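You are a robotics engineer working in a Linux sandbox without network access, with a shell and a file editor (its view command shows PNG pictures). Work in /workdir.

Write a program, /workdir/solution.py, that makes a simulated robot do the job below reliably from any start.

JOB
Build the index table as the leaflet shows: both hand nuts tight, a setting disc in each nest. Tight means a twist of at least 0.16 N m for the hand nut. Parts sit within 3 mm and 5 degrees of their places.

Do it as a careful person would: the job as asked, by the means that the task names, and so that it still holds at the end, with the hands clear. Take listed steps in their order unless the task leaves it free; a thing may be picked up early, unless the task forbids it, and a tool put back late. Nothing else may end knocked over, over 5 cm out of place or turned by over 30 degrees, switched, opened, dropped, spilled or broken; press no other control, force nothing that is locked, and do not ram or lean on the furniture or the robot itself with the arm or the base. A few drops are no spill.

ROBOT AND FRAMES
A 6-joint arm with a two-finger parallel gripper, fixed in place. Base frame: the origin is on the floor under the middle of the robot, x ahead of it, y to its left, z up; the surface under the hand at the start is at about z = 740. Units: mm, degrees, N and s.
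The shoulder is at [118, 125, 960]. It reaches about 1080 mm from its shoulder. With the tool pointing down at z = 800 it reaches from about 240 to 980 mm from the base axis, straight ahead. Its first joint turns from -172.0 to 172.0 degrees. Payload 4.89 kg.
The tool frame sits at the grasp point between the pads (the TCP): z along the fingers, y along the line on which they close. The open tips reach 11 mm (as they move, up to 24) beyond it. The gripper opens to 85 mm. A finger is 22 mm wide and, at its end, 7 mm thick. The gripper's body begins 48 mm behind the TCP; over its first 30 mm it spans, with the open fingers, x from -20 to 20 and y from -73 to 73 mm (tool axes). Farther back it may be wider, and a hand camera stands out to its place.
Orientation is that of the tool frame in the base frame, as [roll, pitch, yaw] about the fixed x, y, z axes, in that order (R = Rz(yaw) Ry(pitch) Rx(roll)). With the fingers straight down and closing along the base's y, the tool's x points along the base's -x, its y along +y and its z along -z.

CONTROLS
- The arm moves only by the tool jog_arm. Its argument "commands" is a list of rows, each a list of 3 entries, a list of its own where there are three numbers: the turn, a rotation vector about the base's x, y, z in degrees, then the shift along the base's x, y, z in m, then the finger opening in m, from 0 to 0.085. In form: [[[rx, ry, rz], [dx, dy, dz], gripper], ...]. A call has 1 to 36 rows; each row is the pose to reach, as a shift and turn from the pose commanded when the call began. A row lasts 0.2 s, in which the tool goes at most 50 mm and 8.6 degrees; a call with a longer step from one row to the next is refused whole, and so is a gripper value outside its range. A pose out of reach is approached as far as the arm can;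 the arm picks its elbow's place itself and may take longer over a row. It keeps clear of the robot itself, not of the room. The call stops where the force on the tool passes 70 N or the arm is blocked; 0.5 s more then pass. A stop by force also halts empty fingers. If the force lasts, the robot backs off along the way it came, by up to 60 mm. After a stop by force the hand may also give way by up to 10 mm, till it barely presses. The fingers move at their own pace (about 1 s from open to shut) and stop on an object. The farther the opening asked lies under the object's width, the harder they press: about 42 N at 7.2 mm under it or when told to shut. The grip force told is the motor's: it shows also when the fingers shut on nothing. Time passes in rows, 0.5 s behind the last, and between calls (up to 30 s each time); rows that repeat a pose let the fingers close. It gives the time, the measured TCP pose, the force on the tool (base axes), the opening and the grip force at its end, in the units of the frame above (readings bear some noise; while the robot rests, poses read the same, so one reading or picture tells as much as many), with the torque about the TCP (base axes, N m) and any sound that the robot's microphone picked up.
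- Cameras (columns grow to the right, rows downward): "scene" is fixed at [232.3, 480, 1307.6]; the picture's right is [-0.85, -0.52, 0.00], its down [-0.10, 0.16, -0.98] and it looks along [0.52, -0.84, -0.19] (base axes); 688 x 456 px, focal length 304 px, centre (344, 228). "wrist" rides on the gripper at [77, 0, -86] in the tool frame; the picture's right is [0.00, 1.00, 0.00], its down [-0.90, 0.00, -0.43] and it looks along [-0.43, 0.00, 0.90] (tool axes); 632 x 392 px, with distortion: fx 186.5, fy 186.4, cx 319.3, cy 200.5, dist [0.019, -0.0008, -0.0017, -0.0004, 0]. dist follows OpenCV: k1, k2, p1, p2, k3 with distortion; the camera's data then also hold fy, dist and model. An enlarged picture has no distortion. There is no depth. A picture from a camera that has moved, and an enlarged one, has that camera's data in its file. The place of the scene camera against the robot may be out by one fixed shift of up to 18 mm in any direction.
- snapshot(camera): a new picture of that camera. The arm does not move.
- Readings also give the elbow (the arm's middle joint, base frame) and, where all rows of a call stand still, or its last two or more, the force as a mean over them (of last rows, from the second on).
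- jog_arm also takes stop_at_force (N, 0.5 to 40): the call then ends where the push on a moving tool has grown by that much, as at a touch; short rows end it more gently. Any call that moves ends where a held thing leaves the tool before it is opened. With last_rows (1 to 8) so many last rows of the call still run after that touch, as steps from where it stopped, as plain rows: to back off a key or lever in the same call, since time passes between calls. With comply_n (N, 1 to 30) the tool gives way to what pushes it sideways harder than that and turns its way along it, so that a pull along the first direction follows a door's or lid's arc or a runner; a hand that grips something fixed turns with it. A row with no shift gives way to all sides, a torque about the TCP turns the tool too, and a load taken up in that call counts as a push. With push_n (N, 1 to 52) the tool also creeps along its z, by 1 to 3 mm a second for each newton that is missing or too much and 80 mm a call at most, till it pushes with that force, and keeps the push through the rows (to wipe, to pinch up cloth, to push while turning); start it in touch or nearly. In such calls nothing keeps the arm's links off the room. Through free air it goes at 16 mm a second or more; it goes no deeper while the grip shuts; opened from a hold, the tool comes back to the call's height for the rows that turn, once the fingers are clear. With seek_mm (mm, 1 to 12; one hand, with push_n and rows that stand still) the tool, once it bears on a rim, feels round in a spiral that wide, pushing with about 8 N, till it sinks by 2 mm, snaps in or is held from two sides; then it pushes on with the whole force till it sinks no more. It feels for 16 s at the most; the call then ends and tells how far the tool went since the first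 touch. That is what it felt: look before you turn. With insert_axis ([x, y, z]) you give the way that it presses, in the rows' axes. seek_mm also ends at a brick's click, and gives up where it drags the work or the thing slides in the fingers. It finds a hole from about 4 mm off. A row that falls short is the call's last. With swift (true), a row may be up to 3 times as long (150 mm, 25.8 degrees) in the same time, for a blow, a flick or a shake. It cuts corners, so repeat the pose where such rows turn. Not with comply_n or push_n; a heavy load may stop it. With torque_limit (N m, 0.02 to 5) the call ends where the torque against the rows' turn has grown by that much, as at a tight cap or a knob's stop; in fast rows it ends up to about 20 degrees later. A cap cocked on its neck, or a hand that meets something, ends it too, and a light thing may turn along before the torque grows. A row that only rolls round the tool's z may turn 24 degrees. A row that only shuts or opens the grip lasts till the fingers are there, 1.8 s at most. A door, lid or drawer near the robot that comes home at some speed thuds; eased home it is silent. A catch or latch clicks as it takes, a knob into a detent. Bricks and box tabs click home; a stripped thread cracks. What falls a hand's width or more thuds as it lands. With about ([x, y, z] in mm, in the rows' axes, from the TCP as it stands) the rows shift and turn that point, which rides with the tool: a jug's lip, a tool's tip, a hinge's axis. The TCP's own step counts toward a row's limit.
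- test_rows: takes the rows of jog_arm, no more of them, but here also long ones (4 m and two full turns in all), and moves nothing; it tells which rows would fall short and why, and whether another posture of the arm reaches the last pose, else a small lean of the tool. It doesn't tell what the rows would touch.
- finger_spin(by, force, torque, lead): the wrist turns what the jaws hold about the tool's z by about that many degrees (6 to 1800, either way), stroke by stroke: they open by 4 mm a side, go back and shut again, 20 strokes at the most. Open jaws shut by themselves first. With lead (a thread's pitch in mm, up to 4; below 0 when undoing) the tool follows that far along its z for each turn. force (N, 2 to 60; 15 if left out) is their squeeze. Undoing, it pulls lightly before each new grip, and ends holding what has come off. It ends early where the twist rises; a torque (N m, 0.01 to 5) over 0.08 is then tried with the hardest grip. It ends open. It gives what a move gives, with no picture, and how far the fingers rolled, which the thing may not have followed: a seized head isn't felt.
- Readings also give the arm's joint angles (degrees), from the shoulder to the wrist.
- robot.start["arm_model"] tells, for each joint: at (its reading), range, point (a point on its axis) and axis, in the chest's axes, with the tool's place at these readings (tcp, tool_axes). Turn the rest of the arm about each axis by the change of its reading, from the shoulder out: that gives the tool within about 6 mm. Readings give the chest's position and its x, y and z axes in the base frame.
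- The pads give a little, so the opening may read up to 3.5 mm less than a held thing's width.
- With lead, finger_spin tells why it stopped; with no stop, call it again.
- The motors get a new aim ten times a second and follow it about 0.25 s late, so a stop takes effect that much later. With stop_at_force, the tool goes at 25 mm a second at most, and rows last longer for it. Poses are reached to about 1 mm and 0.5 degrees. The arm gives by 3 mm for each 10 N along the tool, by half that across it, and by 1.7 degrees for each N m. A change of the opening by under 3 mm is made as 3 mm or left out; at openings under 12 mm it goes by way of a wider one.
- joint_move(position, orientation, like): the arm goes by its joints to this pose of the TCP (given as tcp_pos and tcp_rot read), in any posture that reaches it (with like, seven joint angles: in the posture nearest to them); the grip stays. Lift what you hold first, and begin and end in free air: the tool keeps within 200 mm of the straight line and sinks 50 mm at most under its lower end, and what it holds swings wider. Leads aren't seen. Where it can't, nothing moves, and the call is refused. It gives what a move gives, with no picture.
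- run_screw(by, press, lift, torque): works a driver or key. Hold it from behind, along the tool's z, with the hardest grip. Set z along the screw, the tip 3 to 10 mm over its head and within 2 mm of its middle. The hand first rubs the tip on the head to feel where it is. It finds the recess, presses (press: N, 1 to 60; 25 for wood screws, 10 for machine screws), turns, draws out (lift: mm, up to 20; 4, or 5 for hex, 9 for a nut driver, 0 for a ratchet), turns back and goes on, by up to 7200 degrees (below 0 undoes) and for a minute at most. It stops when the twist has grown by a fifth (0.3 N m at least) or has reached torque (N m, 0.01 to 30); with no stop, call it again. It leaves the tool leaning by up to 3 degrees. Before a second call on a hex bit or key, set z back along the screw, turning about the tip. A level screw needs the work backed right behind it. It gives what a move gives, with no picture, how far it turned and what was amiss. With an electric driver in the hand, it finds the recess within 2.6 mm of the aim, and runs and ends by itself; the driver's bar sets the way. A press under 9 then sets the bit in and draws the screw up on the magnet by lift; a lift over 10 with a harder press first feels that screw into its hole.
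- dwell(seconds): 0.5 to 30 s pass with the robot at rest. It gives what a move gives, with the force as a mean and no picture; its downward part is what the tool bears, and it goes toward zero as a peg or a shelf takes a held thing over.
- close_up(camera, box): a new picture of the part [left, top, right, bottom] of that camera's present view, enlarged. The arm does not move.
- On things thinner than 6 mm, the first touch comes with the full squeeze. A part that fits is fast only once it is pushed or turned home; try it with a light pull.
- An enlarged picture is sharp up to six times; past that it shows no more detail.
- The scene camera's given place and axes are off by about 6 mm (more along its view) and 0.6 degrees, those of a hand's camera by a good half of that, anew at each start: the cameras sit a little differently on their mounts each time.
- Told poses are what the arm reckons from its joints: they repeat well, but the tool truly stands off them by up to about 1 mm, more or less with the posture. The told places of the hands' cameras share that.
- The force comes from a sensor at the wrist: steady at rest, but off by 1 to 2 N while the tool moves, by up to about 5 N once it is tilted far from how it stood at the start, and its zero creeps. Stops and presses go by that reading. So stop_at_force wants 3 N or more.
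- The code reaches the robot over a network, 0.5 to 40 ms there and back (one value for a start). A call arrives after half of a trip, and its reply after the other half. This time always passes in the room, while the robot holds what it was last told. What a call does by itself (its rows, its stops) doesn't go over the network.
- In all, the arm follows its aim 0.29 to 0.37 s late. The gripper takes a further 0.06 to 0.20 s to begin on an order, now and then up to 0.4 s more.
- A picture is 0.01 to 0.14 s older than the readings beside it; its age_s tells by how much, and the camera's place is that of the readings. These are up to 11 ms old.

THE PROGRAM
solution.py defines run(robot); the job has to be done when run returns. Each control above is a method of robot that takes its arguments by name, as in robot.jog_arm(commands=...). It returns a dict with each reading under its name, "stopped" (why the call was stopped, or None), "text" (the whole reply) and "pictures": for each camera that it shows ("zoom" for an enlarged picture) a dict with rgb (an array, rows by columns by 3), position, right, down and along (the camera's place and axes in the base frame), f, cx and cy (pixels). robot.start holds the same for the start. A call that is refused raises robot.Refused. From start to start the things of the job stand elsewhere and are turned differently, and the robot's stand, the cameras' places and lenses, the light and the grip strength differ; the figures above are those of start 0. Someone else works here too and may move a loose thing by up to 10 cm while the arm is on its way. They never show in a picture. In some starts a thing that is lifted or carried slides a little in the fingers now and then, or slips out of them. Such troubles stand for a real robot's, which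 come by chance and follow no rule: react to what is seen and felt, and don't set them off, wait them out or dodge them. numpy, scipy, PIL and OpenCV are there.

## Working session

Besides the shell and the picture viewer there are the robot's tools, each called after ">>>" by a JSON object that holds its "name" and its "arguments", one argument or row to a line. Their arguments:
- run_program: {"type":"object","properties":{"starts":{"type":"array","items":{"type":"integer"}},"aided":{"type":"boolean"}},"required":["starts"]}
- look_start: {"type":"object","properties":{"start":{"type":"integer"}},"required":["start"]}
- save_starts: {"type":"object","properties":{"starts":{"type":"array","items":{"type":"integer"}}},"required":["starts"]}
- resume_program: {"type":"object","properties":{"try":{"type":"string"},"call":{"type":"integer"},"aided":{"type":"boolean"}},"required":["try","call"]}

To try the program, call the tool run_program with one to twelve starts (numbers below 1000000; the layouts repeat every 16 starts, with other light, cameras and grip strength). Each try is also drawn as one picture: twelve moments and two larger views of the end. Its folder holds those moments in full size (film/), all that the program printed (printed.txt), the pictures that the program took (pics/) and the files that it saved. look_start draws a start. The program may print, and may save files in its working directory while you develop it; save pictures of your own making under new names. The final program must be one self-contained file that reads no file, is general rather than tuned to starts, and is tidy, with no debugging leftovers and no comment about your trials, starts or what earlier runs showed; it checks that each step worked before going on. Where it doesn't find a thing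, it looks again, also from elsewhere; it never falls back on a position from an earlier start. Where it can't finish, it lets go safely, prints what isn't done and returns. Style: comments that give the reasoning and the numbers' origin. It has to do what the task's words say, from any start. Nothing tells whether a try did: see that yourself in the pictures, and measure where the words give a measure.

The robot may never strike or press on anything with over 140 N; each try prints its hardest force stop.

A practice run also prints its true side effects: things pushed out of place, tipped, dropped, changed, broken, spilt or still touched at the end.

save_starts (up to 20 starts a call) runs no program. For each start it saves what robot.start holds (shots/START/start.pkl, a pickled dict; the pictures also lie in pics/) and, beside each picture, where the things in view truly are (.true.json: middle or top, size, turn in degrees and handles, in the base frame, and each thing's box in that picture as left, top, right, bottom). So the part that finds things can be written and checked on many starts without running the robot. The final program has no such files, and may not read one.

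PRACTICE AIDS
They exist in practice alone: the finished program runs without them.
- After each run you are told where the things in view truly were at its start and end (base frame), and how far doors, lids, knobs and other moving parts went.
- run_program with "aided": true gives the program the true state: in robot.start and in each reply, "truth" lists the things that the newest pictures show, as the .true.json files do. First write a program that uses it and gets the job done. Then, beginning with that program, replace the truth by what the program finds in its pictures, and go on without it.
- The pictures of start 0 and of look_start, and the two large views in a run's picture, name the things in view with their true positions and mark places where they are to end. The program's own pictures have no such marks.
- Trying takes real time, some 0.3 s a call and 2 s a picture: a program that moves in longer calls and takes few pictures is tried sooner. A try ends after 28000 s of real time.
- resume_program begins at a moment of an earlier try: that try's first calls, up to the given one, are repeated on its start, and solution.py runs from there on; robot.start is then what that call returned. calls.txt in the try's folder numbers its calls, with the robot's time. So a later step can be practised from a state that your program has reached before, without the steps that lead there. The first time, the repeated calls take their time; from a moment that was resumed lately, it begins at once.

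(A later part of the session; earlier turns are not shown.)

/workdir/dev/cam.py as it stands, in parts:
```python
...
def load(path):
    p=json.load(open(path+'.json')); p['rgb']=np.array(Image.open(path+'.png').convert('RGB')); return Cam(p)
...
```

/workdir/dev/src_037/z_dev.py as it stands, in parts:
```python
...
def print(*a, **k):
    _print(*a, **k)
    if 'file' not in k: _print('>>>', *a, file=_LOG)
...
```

```bash
cd /workdir; ls runs/044_start1007 | head -30; ls runs/044_start1007/film; cat runs/044_start1007/printed.txt | head -60; awk '/^#/{n=$1} /^>>>/{print n, $0}' runs/044_start1007/dev.txt; ls runs | grep -E 'start(15|31|47|1007|1023)$'
```

```text
calls.txt
dev.txt
film
film.png
hunts.pkl
map20.png
map29.png
pics
printed.txt
solution.py
views.pkl
00_0s.png
01_27s.png
02_71s.png
03_102s.png
04_132s.png
05_172s.png
06_233s.png
07_294s.png
08_368s.png
09_457s.png
10_611s.png
11_738s.png
All steps are done.
#451 >>> All steps are done.
017_start15
019_start31
021_start31
037_start47
044_start1007
044_start1023
```

```bash
cd /workdir; cat shots/1007/pics/000_scene.true.json | python3 -c "
import json,sys
d=json.load(sys.stdin)
for t in (d if isinstance(d,list) else d.get('things',d)): print(t)
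" | cut -c1-260
```

```text
{'name': 'bed plate', 'centre': [427.0, -520.0, 788.0], 'size': [300.0, 150.0, 97.0], 'yaw': 44.0, 'tilt': 0, 'foot_top_z': [740.0, 837.0], 'box': [352, 232, 523, 365]}
{'name': 'short bush', 'centre': [409.0, -317.0, 745.0], 'size': [26.0, 25.0, 10.0], 'yaw': -47.0, 'tilt': 0, 'foot_top_z': [740.0, 750.0], 'box': [452, 193, 466, 206]}
{'name': 'tall bush', 'centre': [436.0, -713.0, 748.0], 'size': [26.0, 25.0, 16.0], 'yaw': -10.0, 'tilt': 0, 'foot_top_z': [740.0, 756.0], 'box': [401, 385, 416, 403]}
{'name': 'driver wheel', 'centre': [217.0, -676.0, 759.0], 'size': [144.0, 122.0, 39.0], 'yaw': 134.0, 'tilt': 0, 'foot_top_z': [740.0, 779.0], 'box': [280, 299, 343, 374]}
{'name': 'star wheel', 'centre': [146.0, -864.0, 755.0], 'size': [121.0, 121.0, 31.0], 'yaw': 72.0, 'tilt': 0, 'foot_top_z': [740.0, 771.0], 'box': [201, 374, 280, 456]}
{'name': 'toothed pulley', 'centre': [579.0, -583.0, 750.0], 'size': [40.0, 40.0, 20.0], 'yaw': -150.0, 'tilt': 0, 'foot_top_z': [740.0, 760.0], 'box': [487, 343, 514, 369]}
{'name': 'dial plate', 'centre': [566.0, -299.0, 753.0], 'size': [164.0, 164.0, 26.0], 'yaw': -48.0, 'tilt': 0, 'foot_top_z': [740.0, 766.0], 'box': [493, 178, 576, 258]}
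{'name': 'disc nest', 'centre': [648.0, -442.0, 748.0], 'size': [57.0, 57.0, 16.0], 'yaw': -117.0, 'tilt': 0, 'foot_top_z': [740.0, 756.0], 'box': [537, 283, 572, 314]}
{'name': 'setting disc', 'centre': [37.0, -676.0, 746.0], 'size': [50.0, 50.0, 12.0], 'yaw': 169.0, 'tilt': 0, 'foot_top_z': [740.0, 752.0], 'box': [211, 289, 239, 316]}
{'name': 'disc nest', 'centre': [661.0, -158.0, 748.0], 'size': [57.0, 57.0, 16.0], 'yaw': 159.0, 'tilt': 0, 'foot_top_z': [740.0, 756.0], 'box': [583, 155, 618, 185]}
{'name': 'setting disc', 'centre': [-49.0, -840.0, 746.0], 'size': [50.0, 50.0, 12.0], 'yaw': -157.0, 'tilt': 0, 'foot_top_z': [740.0, 752.0], 'box': [137, 352, 167, 381]}
{'name': 'disc nest', 'centre': [751.0, -285.0, 748.0], 'size': [57.0, 57.0, 16.0], 'yaw': 132.0, 'tilt': 0, 'foot_top_z': [740.0, 756.0], 'box': [607, 229, 644, 257]}
{'name': 'setting disc', 'centre': [323.0, -769.0, 746.0], 'size': [50.0, 50.0, 12.0], 'yaw': 14.0, 'tilt': 0, 'foot_top_z': [740.0, 752.0], 'box': [331, 385, 357, 415]}
{'name': 'disc nest', 'centre': [810.0, -588.0, 748.0], 'size': [57.0, 57.0, 16.0], 'yaw': 39.0, 'tilt': 0, 'foot_top_z': [740.0, 756.0], 'box': [594, 383, 631, 419]}
{'name': 'setting disc', 'centre': [400.0, -968.0, 746.0], 'size': [50.0, 50.0, 12.0], 'yaw': -90.0, 'tilt': 0, 'foot_top_z': [740.0, 752.0]}
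{'name': 'hand nut', 'centre': [266.0, -499.0, 750.0], 'size': [33.0, 33.0, 21.0], 'yaw': 37.0, 'tilt': 0, 'foot_top_z': [740.0, 761.0], 'box': [356, 250, 372, 267]}
```

```bash
cd /workdir; python3 - <<'E'
import cv2, numpy as np
m=cv2.imread('runs/044_start1007/map29.png')
print(m.shape)
# cell = (x+1200)/2.5 rows, y cols
def c(x,y): return int((y+1200)/2.5), int((x+1200)/2.5)
for p,col in [((619,-802),(255,255,255)),((400,-968),(0,255,255)),((810,-588),(0,255,255)),((436,-713),(0,255,255)),((427,-520),(255,0,255))]:
    cv2.circle(m,c(*p),4,col,-1)
crop=m[int(1000/2.5):int(2300/2.5),0:int(1300/2.5)]
cv2.imwrite('/tmp/m.png',cv2.resize(crop,None,fx=1.8,fy=1.8,interpolation=cv2.INTER_NEAREST))
E
grep -n -i leaflet shots/1007/pics/*.true.json | cut -c1-200 | head; grep -rl -i leaflet shots/*/pics/*.true.json | head -5; ls runs/044_start1007/pics | head -50
```

```text
(960, 960, 3)
000_scene.json
000_scene.png
000_wrist.json
000_wrist.png
002_zoom.json
002_zoom.png
005_zoom.json
005_zoom.png
007_zoom.json
007_zoom.png
010_zoom.json
010_zoom.png
012_zoom.json
012_zoom.png
015_zoom.json
015_zoom.png
017_zoom.json
017_zoom.png
020_zoom.json
020_zoom.png
022_zoom.json
022_zoom.png
025_zoom.json
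025_zoom.png
029_zoom.json
029_zoom.png
032_zoom.json
032_zoom.png
034_zoom.json
034_zoom.png
037_zoom.json
037_zoom.png
041_zoom.json
041_zoom.png
044_zoom.json
044_zoom.png
048_zoom.json
048_zoom.png
049_zoom.json
049_zoom.png
056_zoom.json
056_zoom.png
059_zoom.json
059_zoom.png
062_zoom.json
062_zoom.png
066_zoom.json
066_zoom.png
067_zoom.json
067_zoom.png
```

View /tmp/m.png

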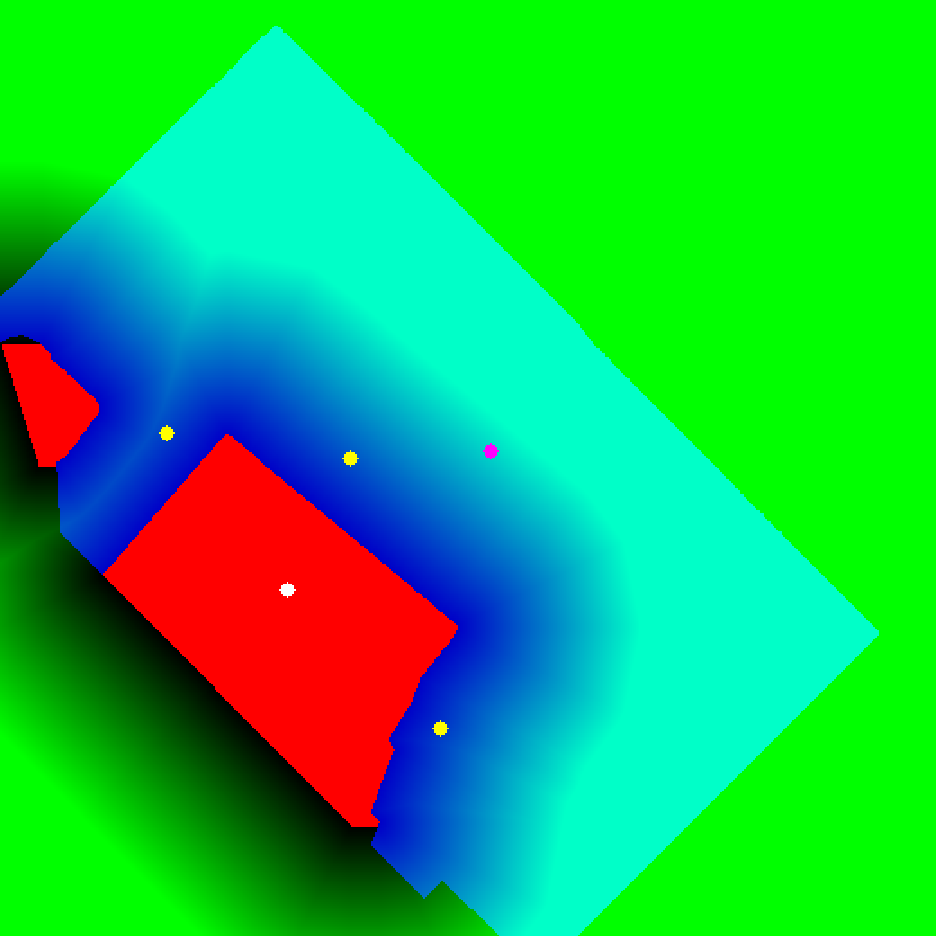

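```bash
cd /workdir; python3 - <<'E'
import cv2, numpy as np, glob
fs=sorted(glob.glob('runs/044_start1007/film/*.png'))
ims=[cv2.imread(f) for f in fs]
print(ims[0].shape)
h,w=ims[0].shape[:2]
d=[cv2.resize(np.uint8(np.clip(cv2.absdiff(ims[0],i).astype(int)*5,0,255)),(480,int(480*h/w))) for i in ims]
d[0]=cv2.resize(ims[0],(480,int(480*h/w)))
cv2.imwrite('/tmp/m.png',np.vstack([np.hstack(d[k:k+3]) for k in range(0,12,3)]))
E
```

```text
(400, 640, 3)
```

View /tmp/m.png

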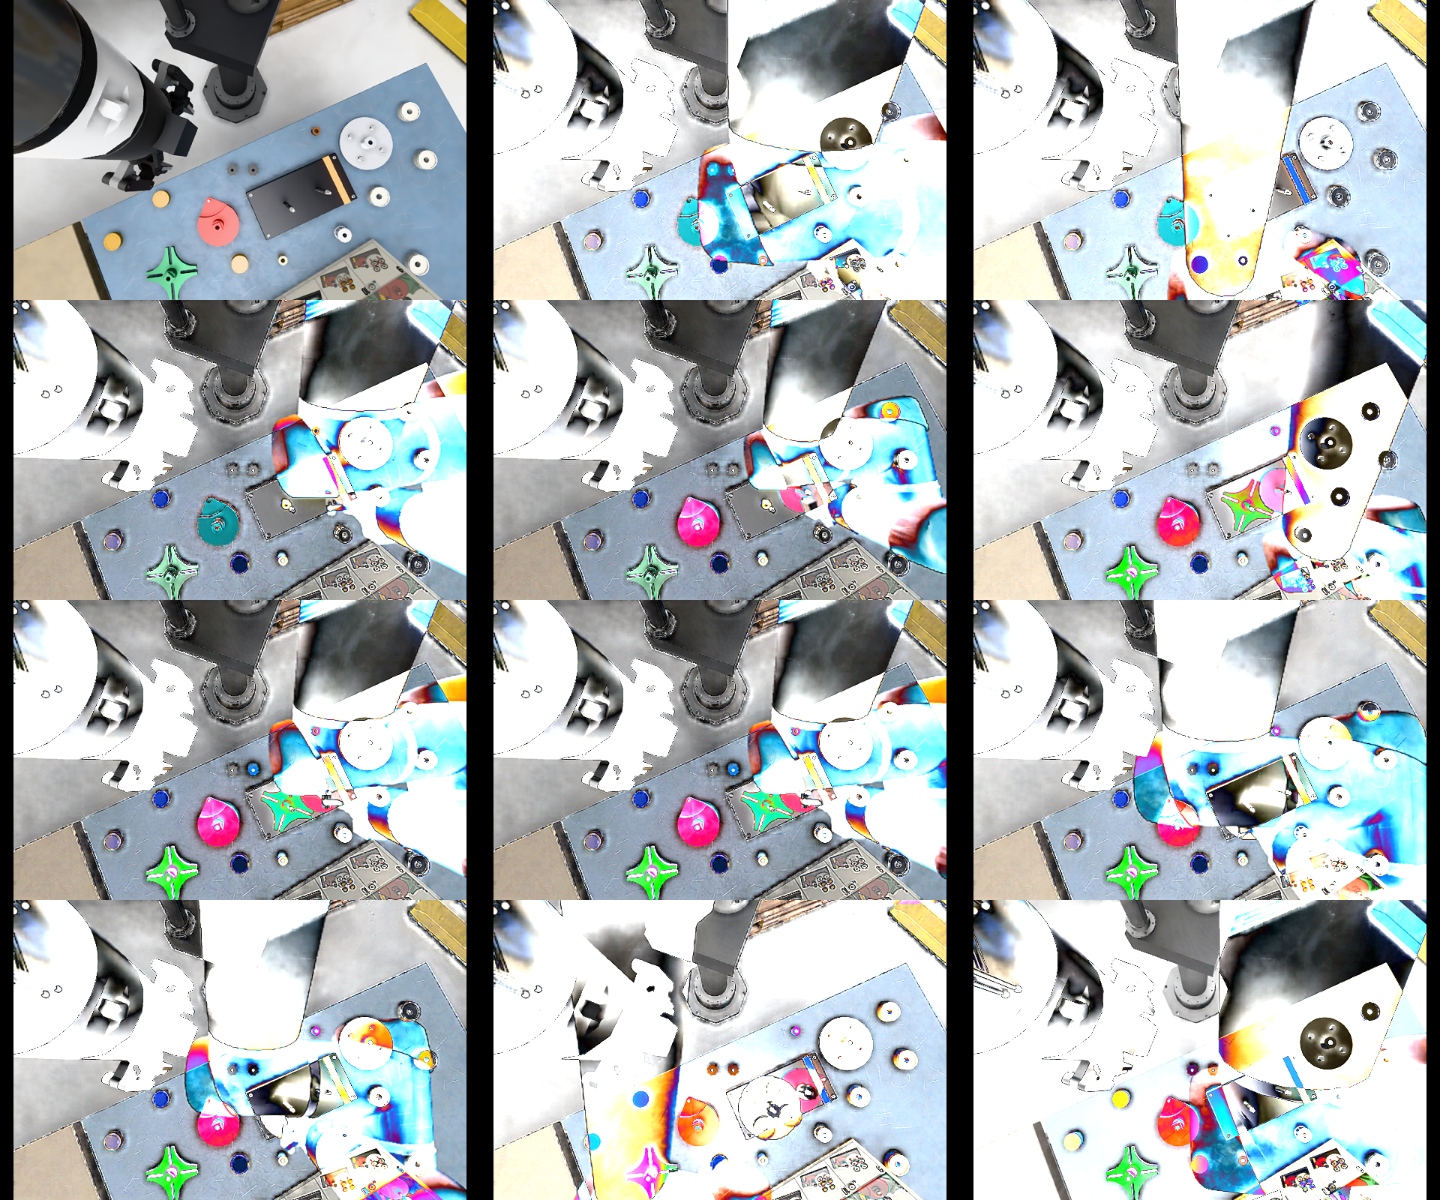

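```bash
cd /workdir; python3 - <<'E'
import cv2, numpy as np, glob
for run in ('044_start1007','044_start1023','037_start47'):
    fs=sorted(glob.glob(f'runs/{run}/film/*.png'))
    ims=[cv2.cvtColor(cv2.imread(f),cv2.COLOR_BGR2GRAY).astype(np.float32) for f in fs]
    up=[cv2.resize(i,None,fx=4,fy=4,interpolation=cv2.INTER_CUBIC) for i in ims]
    for name,(x0,y0,x1,y1) in dict(leaf=(410,365,470,395),leaf2=(470,345,520,390),foot=(280,110,340,160)).items():
        t=up[0][4*y0:4*y1,4*x0:4*x1]; out=[]
        for u in up:
            r=cv2.matchTemplate(u[4*y0-16:4*y1+16,4*x0-16:4*x1+16],t,cv2.TM_CCOEFF_NORMED)
            _,m,_,l=cv2.minMaxLoc(r); out.append(f'{(l[0]-16)/4},{(l[1]-16)/4}' if m>0.85 else '-')
        print(run,name,out)
    print([f.split('/')[-1] for f in fs])
E
```

```text
044_start1007 leaf ['0.0,0.0', '-', '-', '0.0,0.0', '0.0,0.0', '-', '0.0,0.0', '0.0,0.0', '-', '-', '0.25,0.75', '-']
044_start1007 leaf2 ['0.0,0.0', '-', '-', '0.0,0.0', '0.0,0.0', '-', '0.0,0.0', '0.0,0.0', '-', '-', '0.5,1.0', '-']
044_start1007 foot ['0.0,0.0', '-', '-', '0.0,-0.25', '0.0,-0.25', '0.0,-0.25', '0.0,-0.25', '0.0,-0.25', '-', '-', '0.0,-0.25', '0.0,0.0']
['00_0s.png', '01_27s.png', '02_71s.png', '03_102s.png', '04_132s.png', '05_172s.png', '06_233s.png', '07_294s.png', '08_368s.png', '09_457s.png', '10_611s.png', '11_738s.png']
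044_start1023 leaf ['0.0,0.0', '0.0,-0.25', '0.0,-0.25', '0.0,-0.25', '0.0,-0.25', '0.0,-0.25', '0.0,-0.25', '0.0,-0.25', '0.0,-0.25', '0.0,-0.25', '0.0,-0.25', '0.0,0.0']
044_start1023 leaf2 ['0.0,0.0', '0.0,0.0', '0.0,0.0', '0.0,0.0', '0.0,0.0', '0.0,0.0', '0.0,0.0', '0.0,0.0', '0.0,0.0', '0.0,0.0', '0.0,0.0', '0.0,0.0']
044_start1023 foot ['0.0,0.0', '0.25,0.25', '-', '-0.5,4.0', '0.5,-4.0', '-', '-', '0.0,0.5', '-', '-', '-', '-0.75,4.0']
['00_0s.png', '01_24s.png', '02_77s.png', '03_112s.png', '04_162s.png', '05_208s.png', '06_292s.png', '07_378s.png', '08_522s.png', '09_648s.png', '10_841s.png', '11_903s.png']
037_start47 leaf ['0.0,0.0', '0.0,-0.25', '0.0,-0.25', '0.0,-0.25', '0.0,-0.25', '0.0,-0.25', '0.0,-0.25', '0.0,-0.25', '0.0,-0.25', '0.0,-0.25', '-', '-']
037_start47 leaf2 ['0.0,0.0', '0.0,0.0', '0.0,0.0', '0.0,0.0', '0.0,0.0', '-0.25,0.0', '-0.25,0.0', '0.0,0.0', '0.0,0.0', '0.0,0.0', '0.0,0.0', '0.0,0.0']
037_start47 foot ['0.0,0.0', '-', '0.0,0.0', '0.25,0.0', '-', '-4.0,-3.25', '-4.0,-3.0', '-', '-', '0.0,0.0', '0.25,0.5', '-']
['00_0s.png', '01_26s.png', '02_65s.png', '03_91s.png', '04_121s.png', '05_170s.png', '06_211s.png', '07_296s.png', '08_375s.png', '09_466s.png', '10_642s.png', '11_713s.png']
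```

```bash
cd /workdir; grep -E '^#[0-9]+ t=' runs/044_start1007/dev.txt | awk '{t=substr($2,3)+0; if (t>290 && t<615) print}' | grep -vE 'tighten|thread_on|lower|pull_tight' | cut -c1-200 | sed -E 's/ e=.*F=/ F=/' | head -120; head -c 1500 runs/044_start1007/calls.txt
```

```text
#189 t=325.4 set_opening<release n=1 p=[ 463.  -485.   850.6] y=124.6 l=-0.2 F=[0.1, -0.5, 0.5] T=[0.1, -0.01, 0.0] w=43.5  
#190 t=326.5 inspect<put_on n=2 p=[ 463.  -484.8  895.4] y=124.5 l=-0.2 F=[0.2, -0.9, 0.3] T=[0.15, 0.01, 0.0] w=43.5  
#191 t=328.5 inspect<put_on n=3 p=[ 463.1 -484.8  895.2] y=124.5 l=-0.2 F=[-0.1, -1.1, -0.1] T=[0.18, -0.03, -0.01] w=84.8  
#193 t=332.8 travel<true_driver n=15 p=[ 463.1 -485.   886.9] y=44.3 l=0.0 F=[-0.6, -0.5, 0.5] T=[0.08, -0.1, 0.0] w=55.9  
#195 t=337.4 travel<pick n=15 p=[ 565.9 -299.6  820.9] y=99.2 l=0.0 F=[-0.1, -1.4, 0.4] T=[0.21, -0.03, -0.01] w=84.8  
#197 t=339.6 pick<take n=4 p=[ 566.2 -299.7  801.2] y=101.7 l=0.0 F=[-0.6, -0.4, 1.0] T=[0.06, -0.09, 0.0] w=54.1  
#198 t=341.5 reach_for<pick n=6 p=[ 565.8 -299.   774.4] y=101.7 l=0.0 F=[-0.2, -0.3, 1.2] T=[0.05, -0.05, -0.01] w=54.1  
#200 t=343.0 set_opening<grasp n=1 p=[ 565.9 -299.   774.6] y=101.7 l=-0.0 F=[0.7, -0.3, 1.1] T=[0.11, -0.14, 0.0] w=35.2  
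#201 t=347.7 travel<carry n=20 p=[ 387.6 -557.9  885.9] y=104.3 l=0.0 F=[0.2, -0.2, -4.3] T=[0.05, 0.03, 0.01] w=35.2  
#206 t=353.1 set_opening<release n=1 p=[ 387.4 -558.3  831.6] y=104.4 l=0.1 F=[0.0, -0.9, 0.5] T=[0.13, -0.01, 0.0] w=47.6  
#207 t=354.2 inspect<put_on n=2 p=[ 387.5 -558.4  878.7] y=104.4 l=0.1 F=[-0.3, -0.7, 0.5] T=[0.11, -0.06, 0.0] w=47.6  
#208 t=356.1 inspect<put_on n=3 p=[ 387.5 -558.5  878.5] y=104.4 l=0.1 F=[-0.2, -0.5, 0.3] T=[0.08, -0.04, 0.0] w=85.2  
#210 t=359.0 travel<pick n=10 p=[ 207.1 -520.4  816.6] y=76.4 l=0.0 F=[0.3, -1.0, 0.5] T=[0.16, 0.03, 0.0] w=85.2  
#212 t=360.7 pick<take n=4 p=[ 207.3 -520.8  796.2] y=74.4 l=0.0 F=[-0.2, -0.7, 1.4] T=[0.11, -0.04, 0.0] w=50.3  
#213 t=362.5 reach_for<pick n=6 p=[ 207.  -520.9  772.6] y=74.4 l=0.0 F=[-0.7, -0.4, 0.9] T=[0.07, -0.11, 0.0] w=50.3  
#215 t=364.1 set_opening<grasp n=1 p=[ 207.  -521.   772.7] y=74.5 l=-0.0 F=[-0.6, -0.5, 1.2] T=[0.08, -0.1, 0.01] w=32.5  
#216 t=367.7 travel<carry n=14 p=[ 387.  -557.9  883.9] y=111.9 l=-0.1 F=[-0.3, -0.7, 0.5] T=[0.11, -0.05, 0.0] w=32.5  
#284 t=477.6 set_opening<release n=1 p=[ 387.6 -558.6  858.8] y=111.7 l=0.0 F=[-0.3, -1.0, 0.8] T=[0.16, -0.06, -0.01] w=43.5  
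#285 t=478.6 inspect<put_on n=2 p=[ 387.6 -558.3  899.7] y=111.5 l=0.0 F=[-0.1, -1.0, 0.3] T=[0.16, -0.01, 0.0] w=43.5  
#286 t=480.5 inspect<put_on n=3 p=[ 387.7 -558.4  899.6] y=111.4 l=0.0 F=[0.0, -0.8, 0.1] T=[0.13, 0.0, 0.0] w=85.2  
#288 t=484.3 travel<true_driver n=13 p=[ 462.8 -485.   886.8] y=44.4 l=0.0 F=[-0.5, -0.7, 0.9] T=[0.1, -0.08, 0.01] w=55.9  
#290 t=489.5 travel<pick n=17 p=[ 647.8 -440.3  811.2] y=142.5 l=0.0 F=[-0.2, -0.7, 1.1] T=[0.12, -0.04, 0.01] w=85.2  
#292 t=491.1 pick<take n=4 p=[ 647.3 -441.7  788.1] y=142.5 l=0.0 F=[-0.1, -1.1, 1.3] T=[0.17, -0.03, 0.0] w=75.1  
#293 t=493.0 reach_for<pick n=6 p=[ 648.2 -441.2  763.8] y=142.5 l=0.0 F=[0.1, -1.1, 0.6] T=[0.17, 0.02, 0.01] w=75.1  
#295 t=495.4 set_opening<grasp n=1 p=[ 648.1 -441.3  764. ] y=142.5 l=-0.0 F=[-0.1, -0.9, 0.9] T=[0.13, -0.03, 0.0] w=56.4  
#296 t=499.7 travel<carry n=18 p=[ 387.7 -506.   850.8] y=112.4 l=0.1 F=[-0.7, -1.1, 1.1] T=[0.16, -0.1, 0.01] w=56.4  
#301 t=503.2 set_opening<release n=1 p=[ 388.2 -506.7  828.9] y=112.3 l=0.0 F=[-0.1, -1.1, 1.3] T=[0.17, -0.03, 0.01] w=68.3  
#302 t=504.3 inspect<put_on n=2 p=[ 387.9 -506.5  877.2] y=112.3 l=0.0 F=[-0.3, -1.1, 0.7] T=[0.17, -0.04, 0.0] w=68.3  
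#303 t=505.9 inspect<put_on n=3 p=[ 388.  -506.5  877.2] y=112.3 l=0.0 F=[-0.5, -1.1, 0.5] T=[0.18, -0.08, -0.01] w=85.2  
#305 t=513.6 travel<pick n=34 p=[ 620.  -479.5  811.1] y=-100.2 l=11.8 F=[-0.2, -0.6, 0.2] T=[0.1, -0.01, 0.0] w=85.2  
#306 t=516.7 travel<pick n=12 p=[ 809.5 -588.6  811.6] y=-60.0 l=15.0 F=[-0.5, -0.3, 0.3] T=[0.09, -0.04, 0.0] w=85.2  
#308 t=518.3 pick<take n=4 p=[ 809.3 -588.4  789.3] y=-60.0 l=15.0 F=[0.1, -0.5, 1.0] T=[0.13, 0.06, -0.01] w=74.5  
#309 t=520.1 reach_for<pick n=6 p=[ 809.2 -588.2  764.9] y=-60.0 l=15.0 F=[-0.6, -0.8, 1.3] T=[0.17, -0.05, 0.03] w=74.5  
#311 t=522.3 set_opening<grasp n=1 p=[ 809.2 -588.2  765.3] y=-60.1 l=14.9 F=[0.2, -1.2, 1.6] T=[0.22, 0.04, 0.01] w=56.4  
#312 t=524.9 travel<carry n=9 p=[ 772.9 -514.6  809. ] y=-60.2 l=15.1 F=[0.0, -0.8, -0.3] T=[0.12, 0.01, 0.0] w=56.4  
#313 t=527.9 set_down<put_on n=11 p=[ 773.2 -514.9  765.3] y=-60.2 l=15.1 F=[0.1, -0.8, 0.9] T=[0.16, 0.04, 0.0] w=56.4 in row 11: the force on the tool changed b
#314 t=529.2 set_opening<release n=1 p=[ 773.2 -514.9  765.3] y=-60.3 l=15.2 F=[0.2, -0.7, 0.5] T=[0.14, 0.05, 0.0] w=68.3  
#315 t=534.1 travel<pick n=21 p=[ 736.5 -491.   792.6] y=150.0 l=1.4 F=[0.0, -0.9, 1.0] T=[0.14, -0.02, -0.01] w=85.2  
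#316 t=535.8 travel<pick n=5 p=[ 773.  -514.9  811.4] y=135.0 l=0.0 F=[-0.1, -0.6, 0.5] T=[0.09, -0.03, -0.02] w=85.2  
#318 t=537.4 pick<put_on n=4 p=[ 772.9 -514.6  787.6] y=135.0 l=0.0 F=[-0.1, -0.6, 0.9] T=[0.12, -0.03, -0.01] w=74.5  
#319 t=539.2 reach_for<pick n=6 p=[ 773.1 -515.4  763.5] y=135.0 l=0.0 F=[0.1, -0.6, 0.8] T=[0.11, 0.01, 0.01] w=74.5  
#321 t=541.4 set_opening<grasp n=1 p=[ 773.  -515.5  763.8] y=135.1 l=-0.1 F=[0.3, -0.7, 0.9] T=[0.12, 0.04, 0.02] w=57.1  
#322 t=549.4 travel<carry n=36 p=[ 334.7 -558.1  880.2] y=45.1 l=-0.2 F=[0.0, -0.7, 0.1] T=[0.12, 0.0, 0.0] w=57.1  
#323 t=550.6 travel<carry n=3 p=[ 334.8 -557.7  851.2] y=45.1 l=-0.2 F=[0.2, -0.8, 0.3] T=[0.12, 0.02, -0.01] w=57.1  
#328 t=555.2 set_opening<release n=1 p=[ 335.4 -557.6  826.8] y=44.8 l=-0.4 F=[-0.3, -0.9, 1.3] T=[0.14, -0.05, -0.01] w=69.2  
#329 t=556.2 inspect<put_on n=2 p=[ 335.2 -557.3  876.5] y=44.8 l=-0.4 F=[-0.2, -0.9, 0.4] T=[0.14, -0.03, -0.01] w=69.2  
#330 t=557.5 inspect<put_on n=3 p=[ 335.5 -557.3  875.7] y=44.8 l=-0.3 F=[0.1, -1.2, 0.5] T=[0.19, 0.0, -0.01] w=85.2  
#332 t=564.2 travel<pick n=29 p=[ 750.9 -284.6  810.1] y=150.0 l=0.0 F=[-0.3, -1.1, 0.3] T=[0.18, -0.06, 0.0] w=85.2  
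#334 t=565.8 pick<take n=4 p=[ 751.3 -284.8  787.8] y=150.0 l=0.0 F=[0.3, -0.9, 1.1] T=[0.13, 0.05, -0.01] w=75.1  
#335 t=567.6 reach_for<pick n=6 p=[ 751.1 -284.9  763.3] y=150.0 l=0.0 F=[0.1, -0.9, 1.0] T=[0.15, 0.02, 0.01] w=75.1  
#337 t=569.8 set_opening<grasp n=1 p=[ 751.1 -284.9  763.6] y=150.0 l=-0.0 F=[-0.2, -1.0, 1.0] T=[0.19, -0.01, 0.01] w=56.8  
#338 t=576.4 travel<carry n=29 p=[ 387.1 -610.1  850.7] y=105.1 l=0.0 F=[-0.1, -1.0, 0.3] T=[0.17, -0.01, 0.0] w=56.8  
#343 t=580.9 set_opening<release n=1 p=[ 387.5 -610.1  826.3] y=105.1 l=0.2 F=[0.3, -0.9, 0.7] T=[0.15, 0.04, 0.0] w=68.9  
#344 t=582.0 inspect<put_on n=2 p=[ 387.4 -609.8  875.9] y=105.1 l=0.2 F=[-0.1, -1.0, 0.4] T=[0.15, -0.02, -0.02] w=68.9  
#345 t=583.2 inspect<put_on n=3 p=[ 387.4 -609.7  875.7] y=105.1 l=0.1 F=[0.0, -1.5, 0.4] T=[0.23, 0.0, -0.01] w=85.2  
#347 t=587.9 travel<pick n=19 p=[ 662.9 -158.1  811. ] y=150.0 l=0.0 F=[-0.5, -1.3, 0.7] T=[0.2, -0.07, -0.01] w=85.2  
#349 t=589.5 pick<take n=4 p=[ 661.6 -158.5  787.8] y=150.0 l=0.0 F=[-0.1, -1.0, 1.0] T=[0.15, -0.02, 0.0] w=74.5  
#350 t=591.4 reach_for<pick n=6 p=[ 661.6 -158.5  762.8] y=150.0 l=0.0 F=[0.0, -0.6, 1.1] T=[0.11, 0.01, 0.01] w=74.5  
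#352 t=593.0 set_opening<grasp n=1 p=[ 661.4 -158.3  763.2] y=150.0 l=-0.1 F=[0.0, -0.7, 1.8] T=[0.11, 0.09, 0.01] w=56.8  
#353 t=599.2 travel<carry n=27 p=[ 439.6 -558.1  849.7] y=164.9 l=-0.5 F=[0.0, -1.1, 0.9] T=[0.17, -0.01, 0.01] w=56.8  
#358 t=603.6 set_opening<release n=1 p=[ 439.  -558.2  827.7] y=164.9 l=-0.3 F=[0.1, -1.2, 0.8] T=[0.19, 0.0, 0.01] w=68.9  
#359 t=604.6 inspect<put_on n=2 p=[ 438.9 -557.8  875.5] y=164.9 l=-0.3 F=[0.0, -1.4, 0.4] T=[0.22, -0.01, -0.01] w=68.9  
#360 t=606.3 inspect<put_on n=3 p=[ 438.9 -557.8  875.4] y=164.9 l=-0.3 F=[0.0, -1.5, 0.6] T=[0.22, 0.0, -0.01] w=85.2  
#362 t=610.6 travel<pick n=17 p=[ 323.5 -768.6  806.4] y=97.5 l=0.0 F=[0.4, -0.9, 1.2] T=[0.14, 0.05, 0.01] w=85.2  
#364 t=612.1 pick<take n=4 p=[ 323.3 -768.6  784.6] y=97.5 l=0.0 F=[0.3, -1.7, 0.8] T=[0.26, 0.05, 0.02] w=68.3  
#365 t=613.8 reach_for<pick n=5 p=[ 322.8 -769.3  767. ] y=97.5 l=0.0 F=[-0.2, -0.9, 1.0] T=[0.14, -0.03, 0.01] w=68.3  
1 3.6 s jog_arm
2 3.6 s close_up
3 6.6 s jog_arm
4 6.6 s close_up
5 9.6 s jog_arm
6 9.6 s close_up
7 12.5 s jog_arm
8 12.6 s close_up
9 17.1 s jog_arm
10 17.1 s close_up
11 20.4 s jog_arm
12 20.4 s close_up
13 23.7 s jog_arm
14 23.7 s close_up
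15 26.8 s jog_arm
16 26.8 s close_up
17 30.1 s jog_arm
18 30.2 s close_up
19 33.5 s jog_arm
20 33.5 s close_up
21 42.8 s jog_arm
22 46.8 s jog_arm
23 46.9 s close_up
24 49.6 s jog_arm
25 49.6 s close_up
26 53.6 s jog_arm
27 53.6 s close_up
28 56.4 s jog_arm
29 56.4 s close_up
30 70.9 s jog_arm
31 72.6 s jog_arm
32 72.6 s close_up
33 74.1 s jog_arm
34 75.8 s jog_arm
35 75.8 s close_up
36 77.3 s jog_arm
37 80.8 s jog_arm
38 80.9 s close_up
39 80.9 s close_up
40 82.0 s jog_arm
41 86.3 s jog_arm
42 87.8 s jog_arm
43 89.2 s jog_arm
44 90.5 s jog_arm
45 90.5 s close_up
46 94.0 s jog_arm
47 94.0 s close_up
48 95.5 s jog_arm
49 97.2 s jog_arm
50 97.2 s close_up
51 98.7 s jog_arm
52 102.3 s jog_arm
53 102.3 s close_up
54 102.3 s close_up
55 103.4 s jog_arm
56 107.5 s jog_arm
57 108.7 s jog_arm
58 110.2 s jog_arm
59 112.2 s jog_arm
60 112.3 s close_up
61 116.0 s jog_arm
62 116.0 s close_up
63 118.6 s jog_arm
64 120.8 s jog_arm
65 120.8 s close_up
66 122.3 s jog_arm
67 127.2 s jog_arm
68 127.3 s close_up
69 127.3 s close_up
70 128.4 s jog_arm
71 132.3 s jog_arm
72 134.2 s jog_arm
73 135.4 s jog_arm
74 137.3 s jog_arm
75 137.3 s close_up
76 142.2 s jog_arm
77 142.3 s close_up
78 144.1 s jog_arm
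79 146.4 s jog_arm
80 146.4 s close_up
81 147.9 s jog_
```

```bash
cd /workdir; cp -r src dev/src_044; printf 'def run(robot):\n    print(robot.start["tcp_pos"])\n' > solution.py; sed -n 300,325p runs/044_start1007/calls.txt
```

```text
300 502.4 s jog_arm
301 503.2 s jog_arm
302 504.3 s jog_arm
303 505.9 s jog_arm
304 506.0 s close_up
305 513.6 s jog_arm
306 516.7 s jog_arm
307 516.7 s close_up
308 518.3 s jog_arm
309 520.1 s jog_arm
310 520.2 s close_up
311 522.3 s jog_arm
312 524.9 s jog_arm
313 527.9 s jog_arm
314 529.2 s jog_arm
315 534.1 s jog_arm
316 535.8 s jog_arm
317 535.8 s close_up
318 537.4 s jog_arm
319 539.2 s jog_arm
320 539.2 s close_up
321 541.4 s jog_arm
322 549.4 s jog_arm
323 550.6 s jog_arm
324 550.7 s close_up
325 550.7 s close_up
```

>>> {"name": "resume_program", "arguments": {
  "try": "044_start1007",
  "call": 311
}}

```text
start 1007: the program ran to its end; ended at 522 s after 0 calls; force stops 0; side effects: it nest3 is still touched; picture: runs/045_start1007/film.png
truly, at the start (base frame, mm): bed plate middle [427.0, -520.0, 788.0], turned 44.0 degrees; short bush middle [409.0, -317.0, 745.0], turned -47.0 degrees; tall bush middle [436.0, -713.0, 748.0], turned -10.0 degrees; driver wheel middle [217.0, -676.0, 759.0], turned 134.0 degrees; star wheel middle [146.0, -864.0, 755.0], turned 72.0 degrees; toothed pulley middle [579.0, -583.0, 750.0], turned -150.0 degrees; dial plate middle [566.0, -299.0, 753.0], turned -48.0 degrees; disc nest middle [648.0, -442.0, 748.0], turned -117.0 degrees; setting disc middle [37.0, -676.0, 746.0], turned 169.0 degrees; disc nest middle [661.0, -158.0, 748.0], turned 159.0 degrees; setting disc middle [-49.0, -840.0, 746.0], turned -157.0 degrees; disc nest middle [751.0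, -285.0, 748.0], turned 132.0 degrees; setting disc middle [323.0, -769.0, 746.0], turned 14.0 degrees; disc nest middle [810.0, -588.0, 748.0], turned 39.0 degrees; setting disc middle [400.0, -968.0, 746.0], turned -90.0 degrees; hand nut middle [266.0, -499.0, 750.0], turned 37.0 degrees
truly, at the end (base frame, mm): bed plate middle [427.0, -520.0, 788.0], turned 44.0 degrees; driver wheel middle [471.0, -477.0, 786.0], turned 45.0 degrees; toothed pulley middle [463.0, -485.0, 808.0], turned -135.0 degrees; dial plate middle [387.0, -558.0, 810.0], turned -45.0 degrees; disc nest middle [388.0, -507.0, 813.0], turned -146.0 degrees; setting disc middle [37.0, -676.0, 746.0], turned 169.0 degrees; setting disc middle [-49.0, -840.0, 746.0], turned -157.0 degrees; setting disc middle [323.0, -769.0, 746.0], turned 14.0 degrees; disc nest middle [809.0, -589.0, 748.0], turned 39.0 degrees; hand nut middle [463.0, -485.0, 829.0], turned 142.0 degrees; hand nut middle [387.0, -558.0, 834.0], turned 95.0 degrees; leaflet middle [610.0, -790.0, 873.0], turned -130.0 degrees
[809.3, -588.2, 765.5]
```

```bash
cd /workdir; grep -E '^#[0-9]+ t=' runs/044_start1007/dev.txt | awk '{t=substr($2,3)+0; if (t>610) print}' | grep -vE 'tighten|thread_on|lower|pull_tight' | cut -c1-200 | sed -E 's/ e=.*F=/ F=/' | head -70
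```

```text
#362 t=610.6 travel<pick n=17 p=[ 323.5 -768.6  806.4] y=97.5 l=0.0 F=[0.4, -0.9, 1.2] T=[0.14, 0.05, 0.01] w=85.2  
#364 t=612.1 pick<take n=4 p=[ 323.3 -768.6  784.6] y=97.5 l=0.0 F=[0.3, -1.7, 0.8] T=[0.26, 0.05, 0.02] w=68.3  
#365 t=613.8 reach_for<pick n=5 p=[ 322.8 -769.3  767. ] y=97.5 l=0.0 F=[-0.2, -0.9, 1.0] T=[0.14, -0.03, 0.01] w=68.3  
#367 t=615.9 set_opening<grasp n=1 p=[ 322.9 -769.3  767.3] y=97.5 l=-0.0 F=[0.7, -0.7, 3.7] T=[0.12, 0.03, 0.02] w=49.6  
#368 t=620.3 travel<carry n=18 p=[ 387.8 -506.3  861.7] y=112.6 l=-0.2 F=[0.2, -1.1, 0.6] T=[0.17, 0.02, 0.01] w=49.6  
#373 t=624.7 set_opening<release n=1 p=[ 387.8 -506.5  841.7] y=112.6 l=-0.3 F=[0.4, -1.2, 1.2] T=[0.2, 0.04, 0.0] w=61.5  
#374 t=625.7 inspect<put_on n=2 p=[ 387.7 -506.2  882.4] y=112.6 l=-0.3 F=[0.8, -0.9, 0.3] T=[0.15, 0.1, 0.0] w=61.5  
#375 t=627.0 inspect<put_on n=3 p=[ 387.8 -506.2  882.5] y=112.6 l=-0.3 F=[0.3, -0.8, 0.3] T=[0.14, 0.03, 0.0] w=85.2  
#377 t=631.0 travel<pick n=16 p=[  35.8 -676.6  806.7] y=75.0 l=0.0 F=[0.4, -1.1, 0.5] T=[0.18, 0.06, 0.01] w=85.2  
#379 t=632.6 pick<take n=4 p=[  36.9 -676.2  785. ] y=75.0 l=0.0 F=[-0.4, -1.1, 1.6] T=[0.17, -0.06, 0.01] w=68.3  
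#380 t=634.2 reach_for<pick n=5 p=[  37.  -676.5  766.4] y=75.0 l=0.0 F=[0.1, -1.0, 0.8] T=[0.16, 0.01, 0.02] w=68.3  
#382 t=636.4 set_opening<grasp n=1 p=[  36.7 -676.6  766.8] y=75.0 l=0.1 F=[0.1, -1.1, 1.0] T=[0.16, 0.02, 0.01] w=50.0  
#383 t=641.4 travel<carry n=21 p=[ 334.9 -557.8  861.8] y=135.0 l=0.0 F=[0.2, -1.5, 0.6] T=[0.23, 0.02, 0.02] w=50.0  
#388 t=645.8 set_opening<release n=1 p=[ 335.3 -557.3  841.1] y=135.0 l=-0.1 F=[0.2, -1.0, 1.2] T=[0.16, 0.03, 0.02] w=62.4  
#389 t=646.8 inspect<put_on n=2 p=[ 335.1 -557.1  882.6] y=135.0 l=-0.1 F=[0.3, -0.9, 0.6] T=[0.13, 0.04, -0.02] w=62.4  
#390 t=648.5 inspect<put_on n=3 p=[ 335.1 -557.2  882.5] y=135.0 l=-0.0 F=[0.4, -0.7, 0.2] T=[0.12, 0.05, -0.01] w=85.2  
#392 t=653.6 travel<pick n=21 p=[ 370.4 -843.6  806.7] y=-15.0 l=23.1 F=[-0.3, -1.0, 0.2] T=[0.17, -0.04, 0.01] w=85.2  
#393 t=656.0 travel<pick n=9 p=[ 397.2 -962.9  807.1] y=-60.0 l=30.0 F=[-0.6, -0.8, 0.8] T=[0.18, -0.03, 0.04] w=85.2  
#395 t=657.6 pick<take n=4 p=[ 397.3 -963.1  785.2] y=-60.0 l=30.0 F=[0.1, -1.5, 0.7] T=[0.26, 0.06, 0.02] w=68.3  
#396 t=659.2 reach_for<pick n=5 p=[ 397.3 -963.1  766.4] y=-60.0 l=30.0 F=[-0.4, -1.6, 1.3] T=[0.27, 0.02, 0.04] w=68.3  
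#398 t=660.8 set_opening<grasp n=1 p=[ 397.3 -963.   766.5] y=-59.9 l=30.0 F=[-0.3, -0.6, 1.8] T=[0.25, 0.02, 0.05] w=49.6  
#399 t=664.0 travel<carry n=12 p=[ 309.1 -837.1  810.3] y=-60.1 l=30.0 F=[-0.1, -1.2, -0.4] T=[0.2, 0.03, 0.03] w=49.6  
#400 t=667.1 set_down<put_on n=11 p=[ 309.4 -837.6  766.3] y=-60.1 l=30.0 F=[-0.2, -1.2, 1.4] T=[0.21, 0.04, 0.04] w=49.6 in row 11: the force on the tool changed
#401 t=668.6 set_opening<release n=1 p=[ 309.3 -837.6  766.2] y=-60.2 l=30.0 F=[0.4, -1.2, 0.8] T=[0.23, 0.1, 0.01] w=62.4  
#402 t=673.6 travel<pick n=21 p=[ 312.1 -842.7  793.6] y=83.2 l=2.7 F=[0.3, -1.1, 0.4] T=[0.18, 0.04, 0.01] w=85.2  
#403 t=675.3 travel<pick n=5 p=[ 312.6 -842.8  807.4] y=97.5 l=0.0 F=[0.0, -0.7, 0.4] T=[0.13, 0.0, -0.01] w=85.2  
#405 t=676.9 pick<put_on n=4 p=[ 312.7 -842.6  785.6] y=97.5 l=0.0 F=[0.3, -1.2, 1.4] T=[0.2, 0.04, 0.02] w=68.3  
#406 t=678.5 reach_for<pick n=5 p=[ 312.4 -843.   766.7] y=97.5 l=0.0 F=[0.2, -0.9, 1.0] T=[0.16, 0.02, 0.01] w=68.3  
#408 t=680.7 set_opening<grasp n=1 p=[ 312.5 -843.1  766.7] y=97.6 l=0.1 F=[-0.1, -1.1, 0.6] T=[0.17, -0.01, 0.02] w=49.6  
#409 t=684.9 travel<carry n=17 p=[ 387.  -610.1  862.6] y=112.5 l=-0.1 F=[0.1, -1.2, 0.2] T=[0.19, 0.0, 0.03] w=49.6  
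#414 t=688.6 set_opening<release n=1 p=[ 387.1 -610.2  841.5] y=112.3 l=-0.0 F=[0.4, -1.4, 0.7] T=[0.21, 0.05, 0.01] w=62.1  
#415 t=689.7 inspect<put_on n=2 p=[ 387.  -609.5  882.6] y=112.3 l=-0.0 F=[0.3, -1.2, 0.8] T=[0.2, 0.03, -0.02] w=62.1  
#416 t=690.9 inspect<put_on n=3 p=[ 387.  -609.5  883. ] y=112.2 l=-0.1 F=[0.6, -1.5, 0.9] T=[0.24, 0.08, 0.0] w=85.2  
#418 t=695.9 travel<pick n=20 p=[ -50.  -839.   806.7] y=75.0 l=0.0 F=[0.7, -0.7, 1.1] T=[0.13, 0.1, 0.0] w=85.2  
#420 t=697.4 pick<take n=4 p=[ -49.4 -840.   785.1] y=75.0 l=0.0 F=[0.2, -1.1, 1.0] T=[0.17, 0.02, 0.02] w=68.0  
#421 t=699.1 reach_for<pick n=5 p=[ -49.7 -840.1  766.6] y=75.0 l=0.0 F=[0.5, -1.0, 0.9] T=[0.16, 0.07, 0.01] w=68.0  
#423 t=700.7 set_opening<grasp n=1 p=[ -49.8 -839.9  766.4] y=75.0 l=0.0 F=[0.4, -1.4, 1.2] T=[0.19, 0.05, 0.01] w=49.6  
#424 t=708.1 travel<carry n=33 p=[ 439.2 -557.9  861.2] y=135.0 l=-0.1 F=[0.3, -0.7, 0.3] T=[0.12, 0.05, 0.0] w=49.6  
#429 t=712.5 set_opening<release n=1 p=[ 439.3 -558.1  841. ] y=134.9 l=-0.1 F=[0.1, -0.4, 1.2] T=[0.08, 0.0, 0.02] w=62.4  
#430 t=713.5 inspect<put_on n=2 p=[ 439.1 -557.8  882.8] y=134.9 l=-0.2 F=[0.1, -0.9, 0.7] T=[0.14, 0.01, 0.0] w=62.4  
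#431 t=714.8 inspect<put_on n=3 p=[ 439.1 -557.9  882.9] y=134.9 l=-0.2 F=[0.1, -0.8, 0.7] T=[0.13, 0.01, 0.0] w=85.2  
#433 t=718.9 travel<true_driver n=16 p=[ 462.8 -484.4  886.3] y=44.3 l=0.0 F=[0.3, -1.7, 0.8] T=[0.26, 0.03, 0.0] w=56.4  
#435 t=722.6 travel<recheck n=13 p=[ 388.  -505.8  883.6] y=110.1 l=0.0 F=[0.5, -1.2, 0.5] T=[0.2, 0.07, 0.0] w=56.4  
#436 t=723.5 inspect<recheck n=1 p=[ 388.  -505.8  883.6] y=110.1 l=-0.0 F=[0.0, -1.1, 0.9] T=[0.18, 0.01, 0.0] w=56.4  
#437 t=724.7 inspect<recheck n=3 p=[ 388.  -505.8  883.6] y=110.1 l=-0.0 F=[-0.1, -1.3, 0.7] T=[0.21, 0.0, 0.01] w=85.2  
#439 t=726.7 travel<recheck n=6 p=[ 334.8 -557.4  883.9] y=103.8 l=0.0 F=[0.1, -1.2, 0.6] T=[0.21, 0.01, 0.0] w=85.2  
#440 t=727.6 inspect<recheck n=1 p=[ 334.8 -557.4  883.9] y=103.9 l=0.0 F=[-0.1, -1.2, 0.7] T=[0.2, -0.02, 0.0] w=85.2  
#441 t=728.9 inspect<recheck n=3 p=[ 334.8 -557.4  883.9] y=103.9 l=0.1 F=[0.1, -1.3, 0.6] T=[0.21, 0.01, 0.0] w=85.2  
#443 t=730.8 travel<recheck n=6 p=[ 386.4 -610.2  884.3] y=107.0 l=0.0 F=[-0.1, -0.9, 0.6] T=[0.16, -0.01, 0.01] w=85.2  
#444 t=731.7 inspect<recheck n=1 p=[ 386.3 -610.2  884.3] y=106.9 l=0.0 F=[0.1, -1.4, 0.5] T=[0.22, 0.0, 0.02] w=85.2  
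#445 t=733.0 inspect<recheck n=3 p=[ 386.3 -610.2  884.3] y=106.8 l=0.0 F=[0.2, -1.3, 0.7] T=[0.2, 0.02, 0.01] w=85.2  
#447 t=734.9 travel<recheck n=6 p=[ 439.4 -558.   884.3] y=112.7 l=0.0 F=[-0.4, -1.5, 0.4] T=[0.23, -0.05, 0.0] w=85.2  
#448 t=735.8 inspect<recheck n=1 p=[ 439.3 -558.   884.3] y=112.8 l=-0.0 F=[-0.4, -1.7, 0.6] T=[0.26, -0.05, 0.0] w=85.2  
#449 t=737.0 inspect<recheck n=3 p=[ 439.3 -558.   884.3] y=112.8 l=-0.0 F=[-0.1, -1.5, 0.6] T=[0.23, -0.02, 0.01] w=85.2  
#451 t=738.0 rise<build n=1 p=[ 439.3 -558.2  910.1] y=112.8 l=-0.0 F=[0.3, -0.6, 0.4] T=[0.1, 0.05, 0.0] w=85.2  
```

>>> {"name": "resume_program", "arguments": {
  "try": "044_start1007",
  "call": 317
}}

```text
start 1007: the program ran to its end; ended at 536 s after 0 calls; force stops 0; side effects: none; picture: runs/046_start1007/film.png
truly, at the start (base frame, mm): bed plate middle [427.0, -520.0, 788.0], turned 44.0 degrees; short bush middle [409.0, -317.0, 745.0], turned -47.0 degrees; tall bush middle [436.0, -713.0, 748.0], turned -10.0 degrees; driver wheel middle [217.0, -676.0, 759.0], turned 134.0 degrees; star wheel middle [146.0, -864.0, 755.0], turned 72.0 degrees; toothed pulley middle [579.0, -583.0, 750.0], turned -150.0 degrees; dial plate middle [566.0, -299.0, 753.0], turned -48.0 degrees; disc nest middle [648.0, -442.0, 748.0], turned -117.0 degrees; setting disc middle [37.0, -676.0, 746.0], turned 169.0 degrees; disc nest middle [661.0, -158.0, 748.0], turned 159.0 degrees; setting disc middle [-49.0, -840.0, 746.0], turned -157.0 degrees; disc nest middle [751.0, -285.0, 748.0], turned 132.0 degrees; setting disc middle [323.0, -769.0, 746.0], turned 14.0 degrees; disc nest middle [810.0, -588.0, 748.0], turned 39.0 degrees; setting disc middle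 [400.0, -968.0, 746.0], turned -90.0 degrees; hand nut middle [266.0, -499.0, 750.0], turned 37.0 degrees
truly, at the end (base frame, mm): bed plate middle [427.0, -520.0, 788.0], turned 44.0 degrees; driver wheel middle [471.0, -477.0, 786.0], turned 45.0 degrees; toothed pulley middle [463.0, -485.0, 808.0], turned -135.0 degrees; dial plate middle [387.0, -558.0, 810.0], turned -45.0 degrees; disc nest middle [388.0, -507.0, 813.0], turned -146.0 degrees; setting disc middle [37.0, -676.0, 746.0], turned 169.0 degrees; disc nest middle [661.0, -158.0, 748.0], turned 159.0 degrees; setting disc middle [-49.0, -840.0, 746.0], turned -157.0 degrees; disc nest middle [751.0, -285.0, 748.0], turned 132.0 degrees; setting disc middle [323.0, -769.0, 746.0], turned 14.0 degrees; disc nest middle [773.0, -515.0, 748.0], turned 40.0 degrees; hand nut middle [463.0, -485.0, 829.0], turned 142.0 degrees; hand nut middle [387.0, -558.0, 834.0], turned 95.0 degrees; leaflet middle [610.0, -790.0, 873.0], turned -130.0 degrees; packing notes carton middle [1181.0, -658.0, 780.0], turned 49.0 degrees
[773.3, -514.8, 811.3]
```

>>> {"name": "resume_program", "arguments": {
  "try": "044_start1007",
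  "call": 363
}}

```text
start 1007: the program ran to its end; ended at 611 s after 0 calls; force stops 0; side effects: none; picture: runs/047_start1007/film.png
truly, at the start (base frame, mm): bed plate middle [427.0, -520.0, 788.0], turned 44.0 degrees; short bush middle [409.0, -317.0, 745.0], turned -47.0 degrees; tall bush middle [436.0, -713.0, 748.0], turned -10.0 degrees; driver wheel middle [217.0, -676.0, 759.0], turned 134.0 degrees; star wheel middle [146.0, -864.0, 755.0], turned 72.0 degrees; toothed pulley middle [579.0, -583.0, 750.0], turned -150.0 degrees; dial plate middle [566.0, -299.0, 753.0], turned -48.0 degrees; disc nest middle [648.0, -442.0, 748.0], turned -117.0 degrees; setting disc middle [37.0, -676.0, 746.0], turned 169.0 degrees; disc nest middle [661.0, -158.0, 748.0], turned 159.0 degrees; setting disc middle [-49.0, -840.0, 746.0], turned -157.0 degrees; disc nest middle [751.0, -285.0, 748.0], turned 132.0 degrees; setting disc middle [323.0, -769.0, 746.0], turned 14.0 degrees; disc nest middle [810.0, -588.0, 748.0], turned 39.0 degrees; setting disc middle [400.0, -968.0, 746.0], turned -90.0 degrees; hand nut middle [266.0, -499.0, 750.0], turned 37.0 degrees
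truly, at the end (base frame, mm): bed plate middle [427.0, -520.0, 788.0], turned 44.0 degrees; driver wheel middle [471.0, -477.0, 786.0], turned 45.0 degrees; toothed pulley middle [463.0, -485.0, 808.0], turned -135.0 degrees; dial plate middle [387.0, -558.0, 810.0], turned -45.0 degrees; disc nest middle [388.0, -507.0, 813.0], turned -146.0 degrees; disc nest middle [439.0, -558.0, 813.0], turned 174.0 degrees; setting disc middle [-49.0, -840.0, 746.0], turned -157.0 degrees; disc nest middle [388.0, -610.0, 813.0], turned 87.0 degrees; setting disc middle [323.0, -769.0, 746.0], turned 14.0 degrees; disc nest middle [335.0, -558.0, 813.0], turned -51.0 degrees; setting disc middle [400.0, -968.0, 746.0], turned -90.0 degrees; hand nut middle [463.0, -485.0, 829.0], turned 142.0 degrees; hand nut middle [387.0, -558.0, 834.0], turned 95.0 degrees; leaflet middle [610.0, -790.0, 873.0], turned -130.0 degrees
[323.6, -768.5, 806.2]
```

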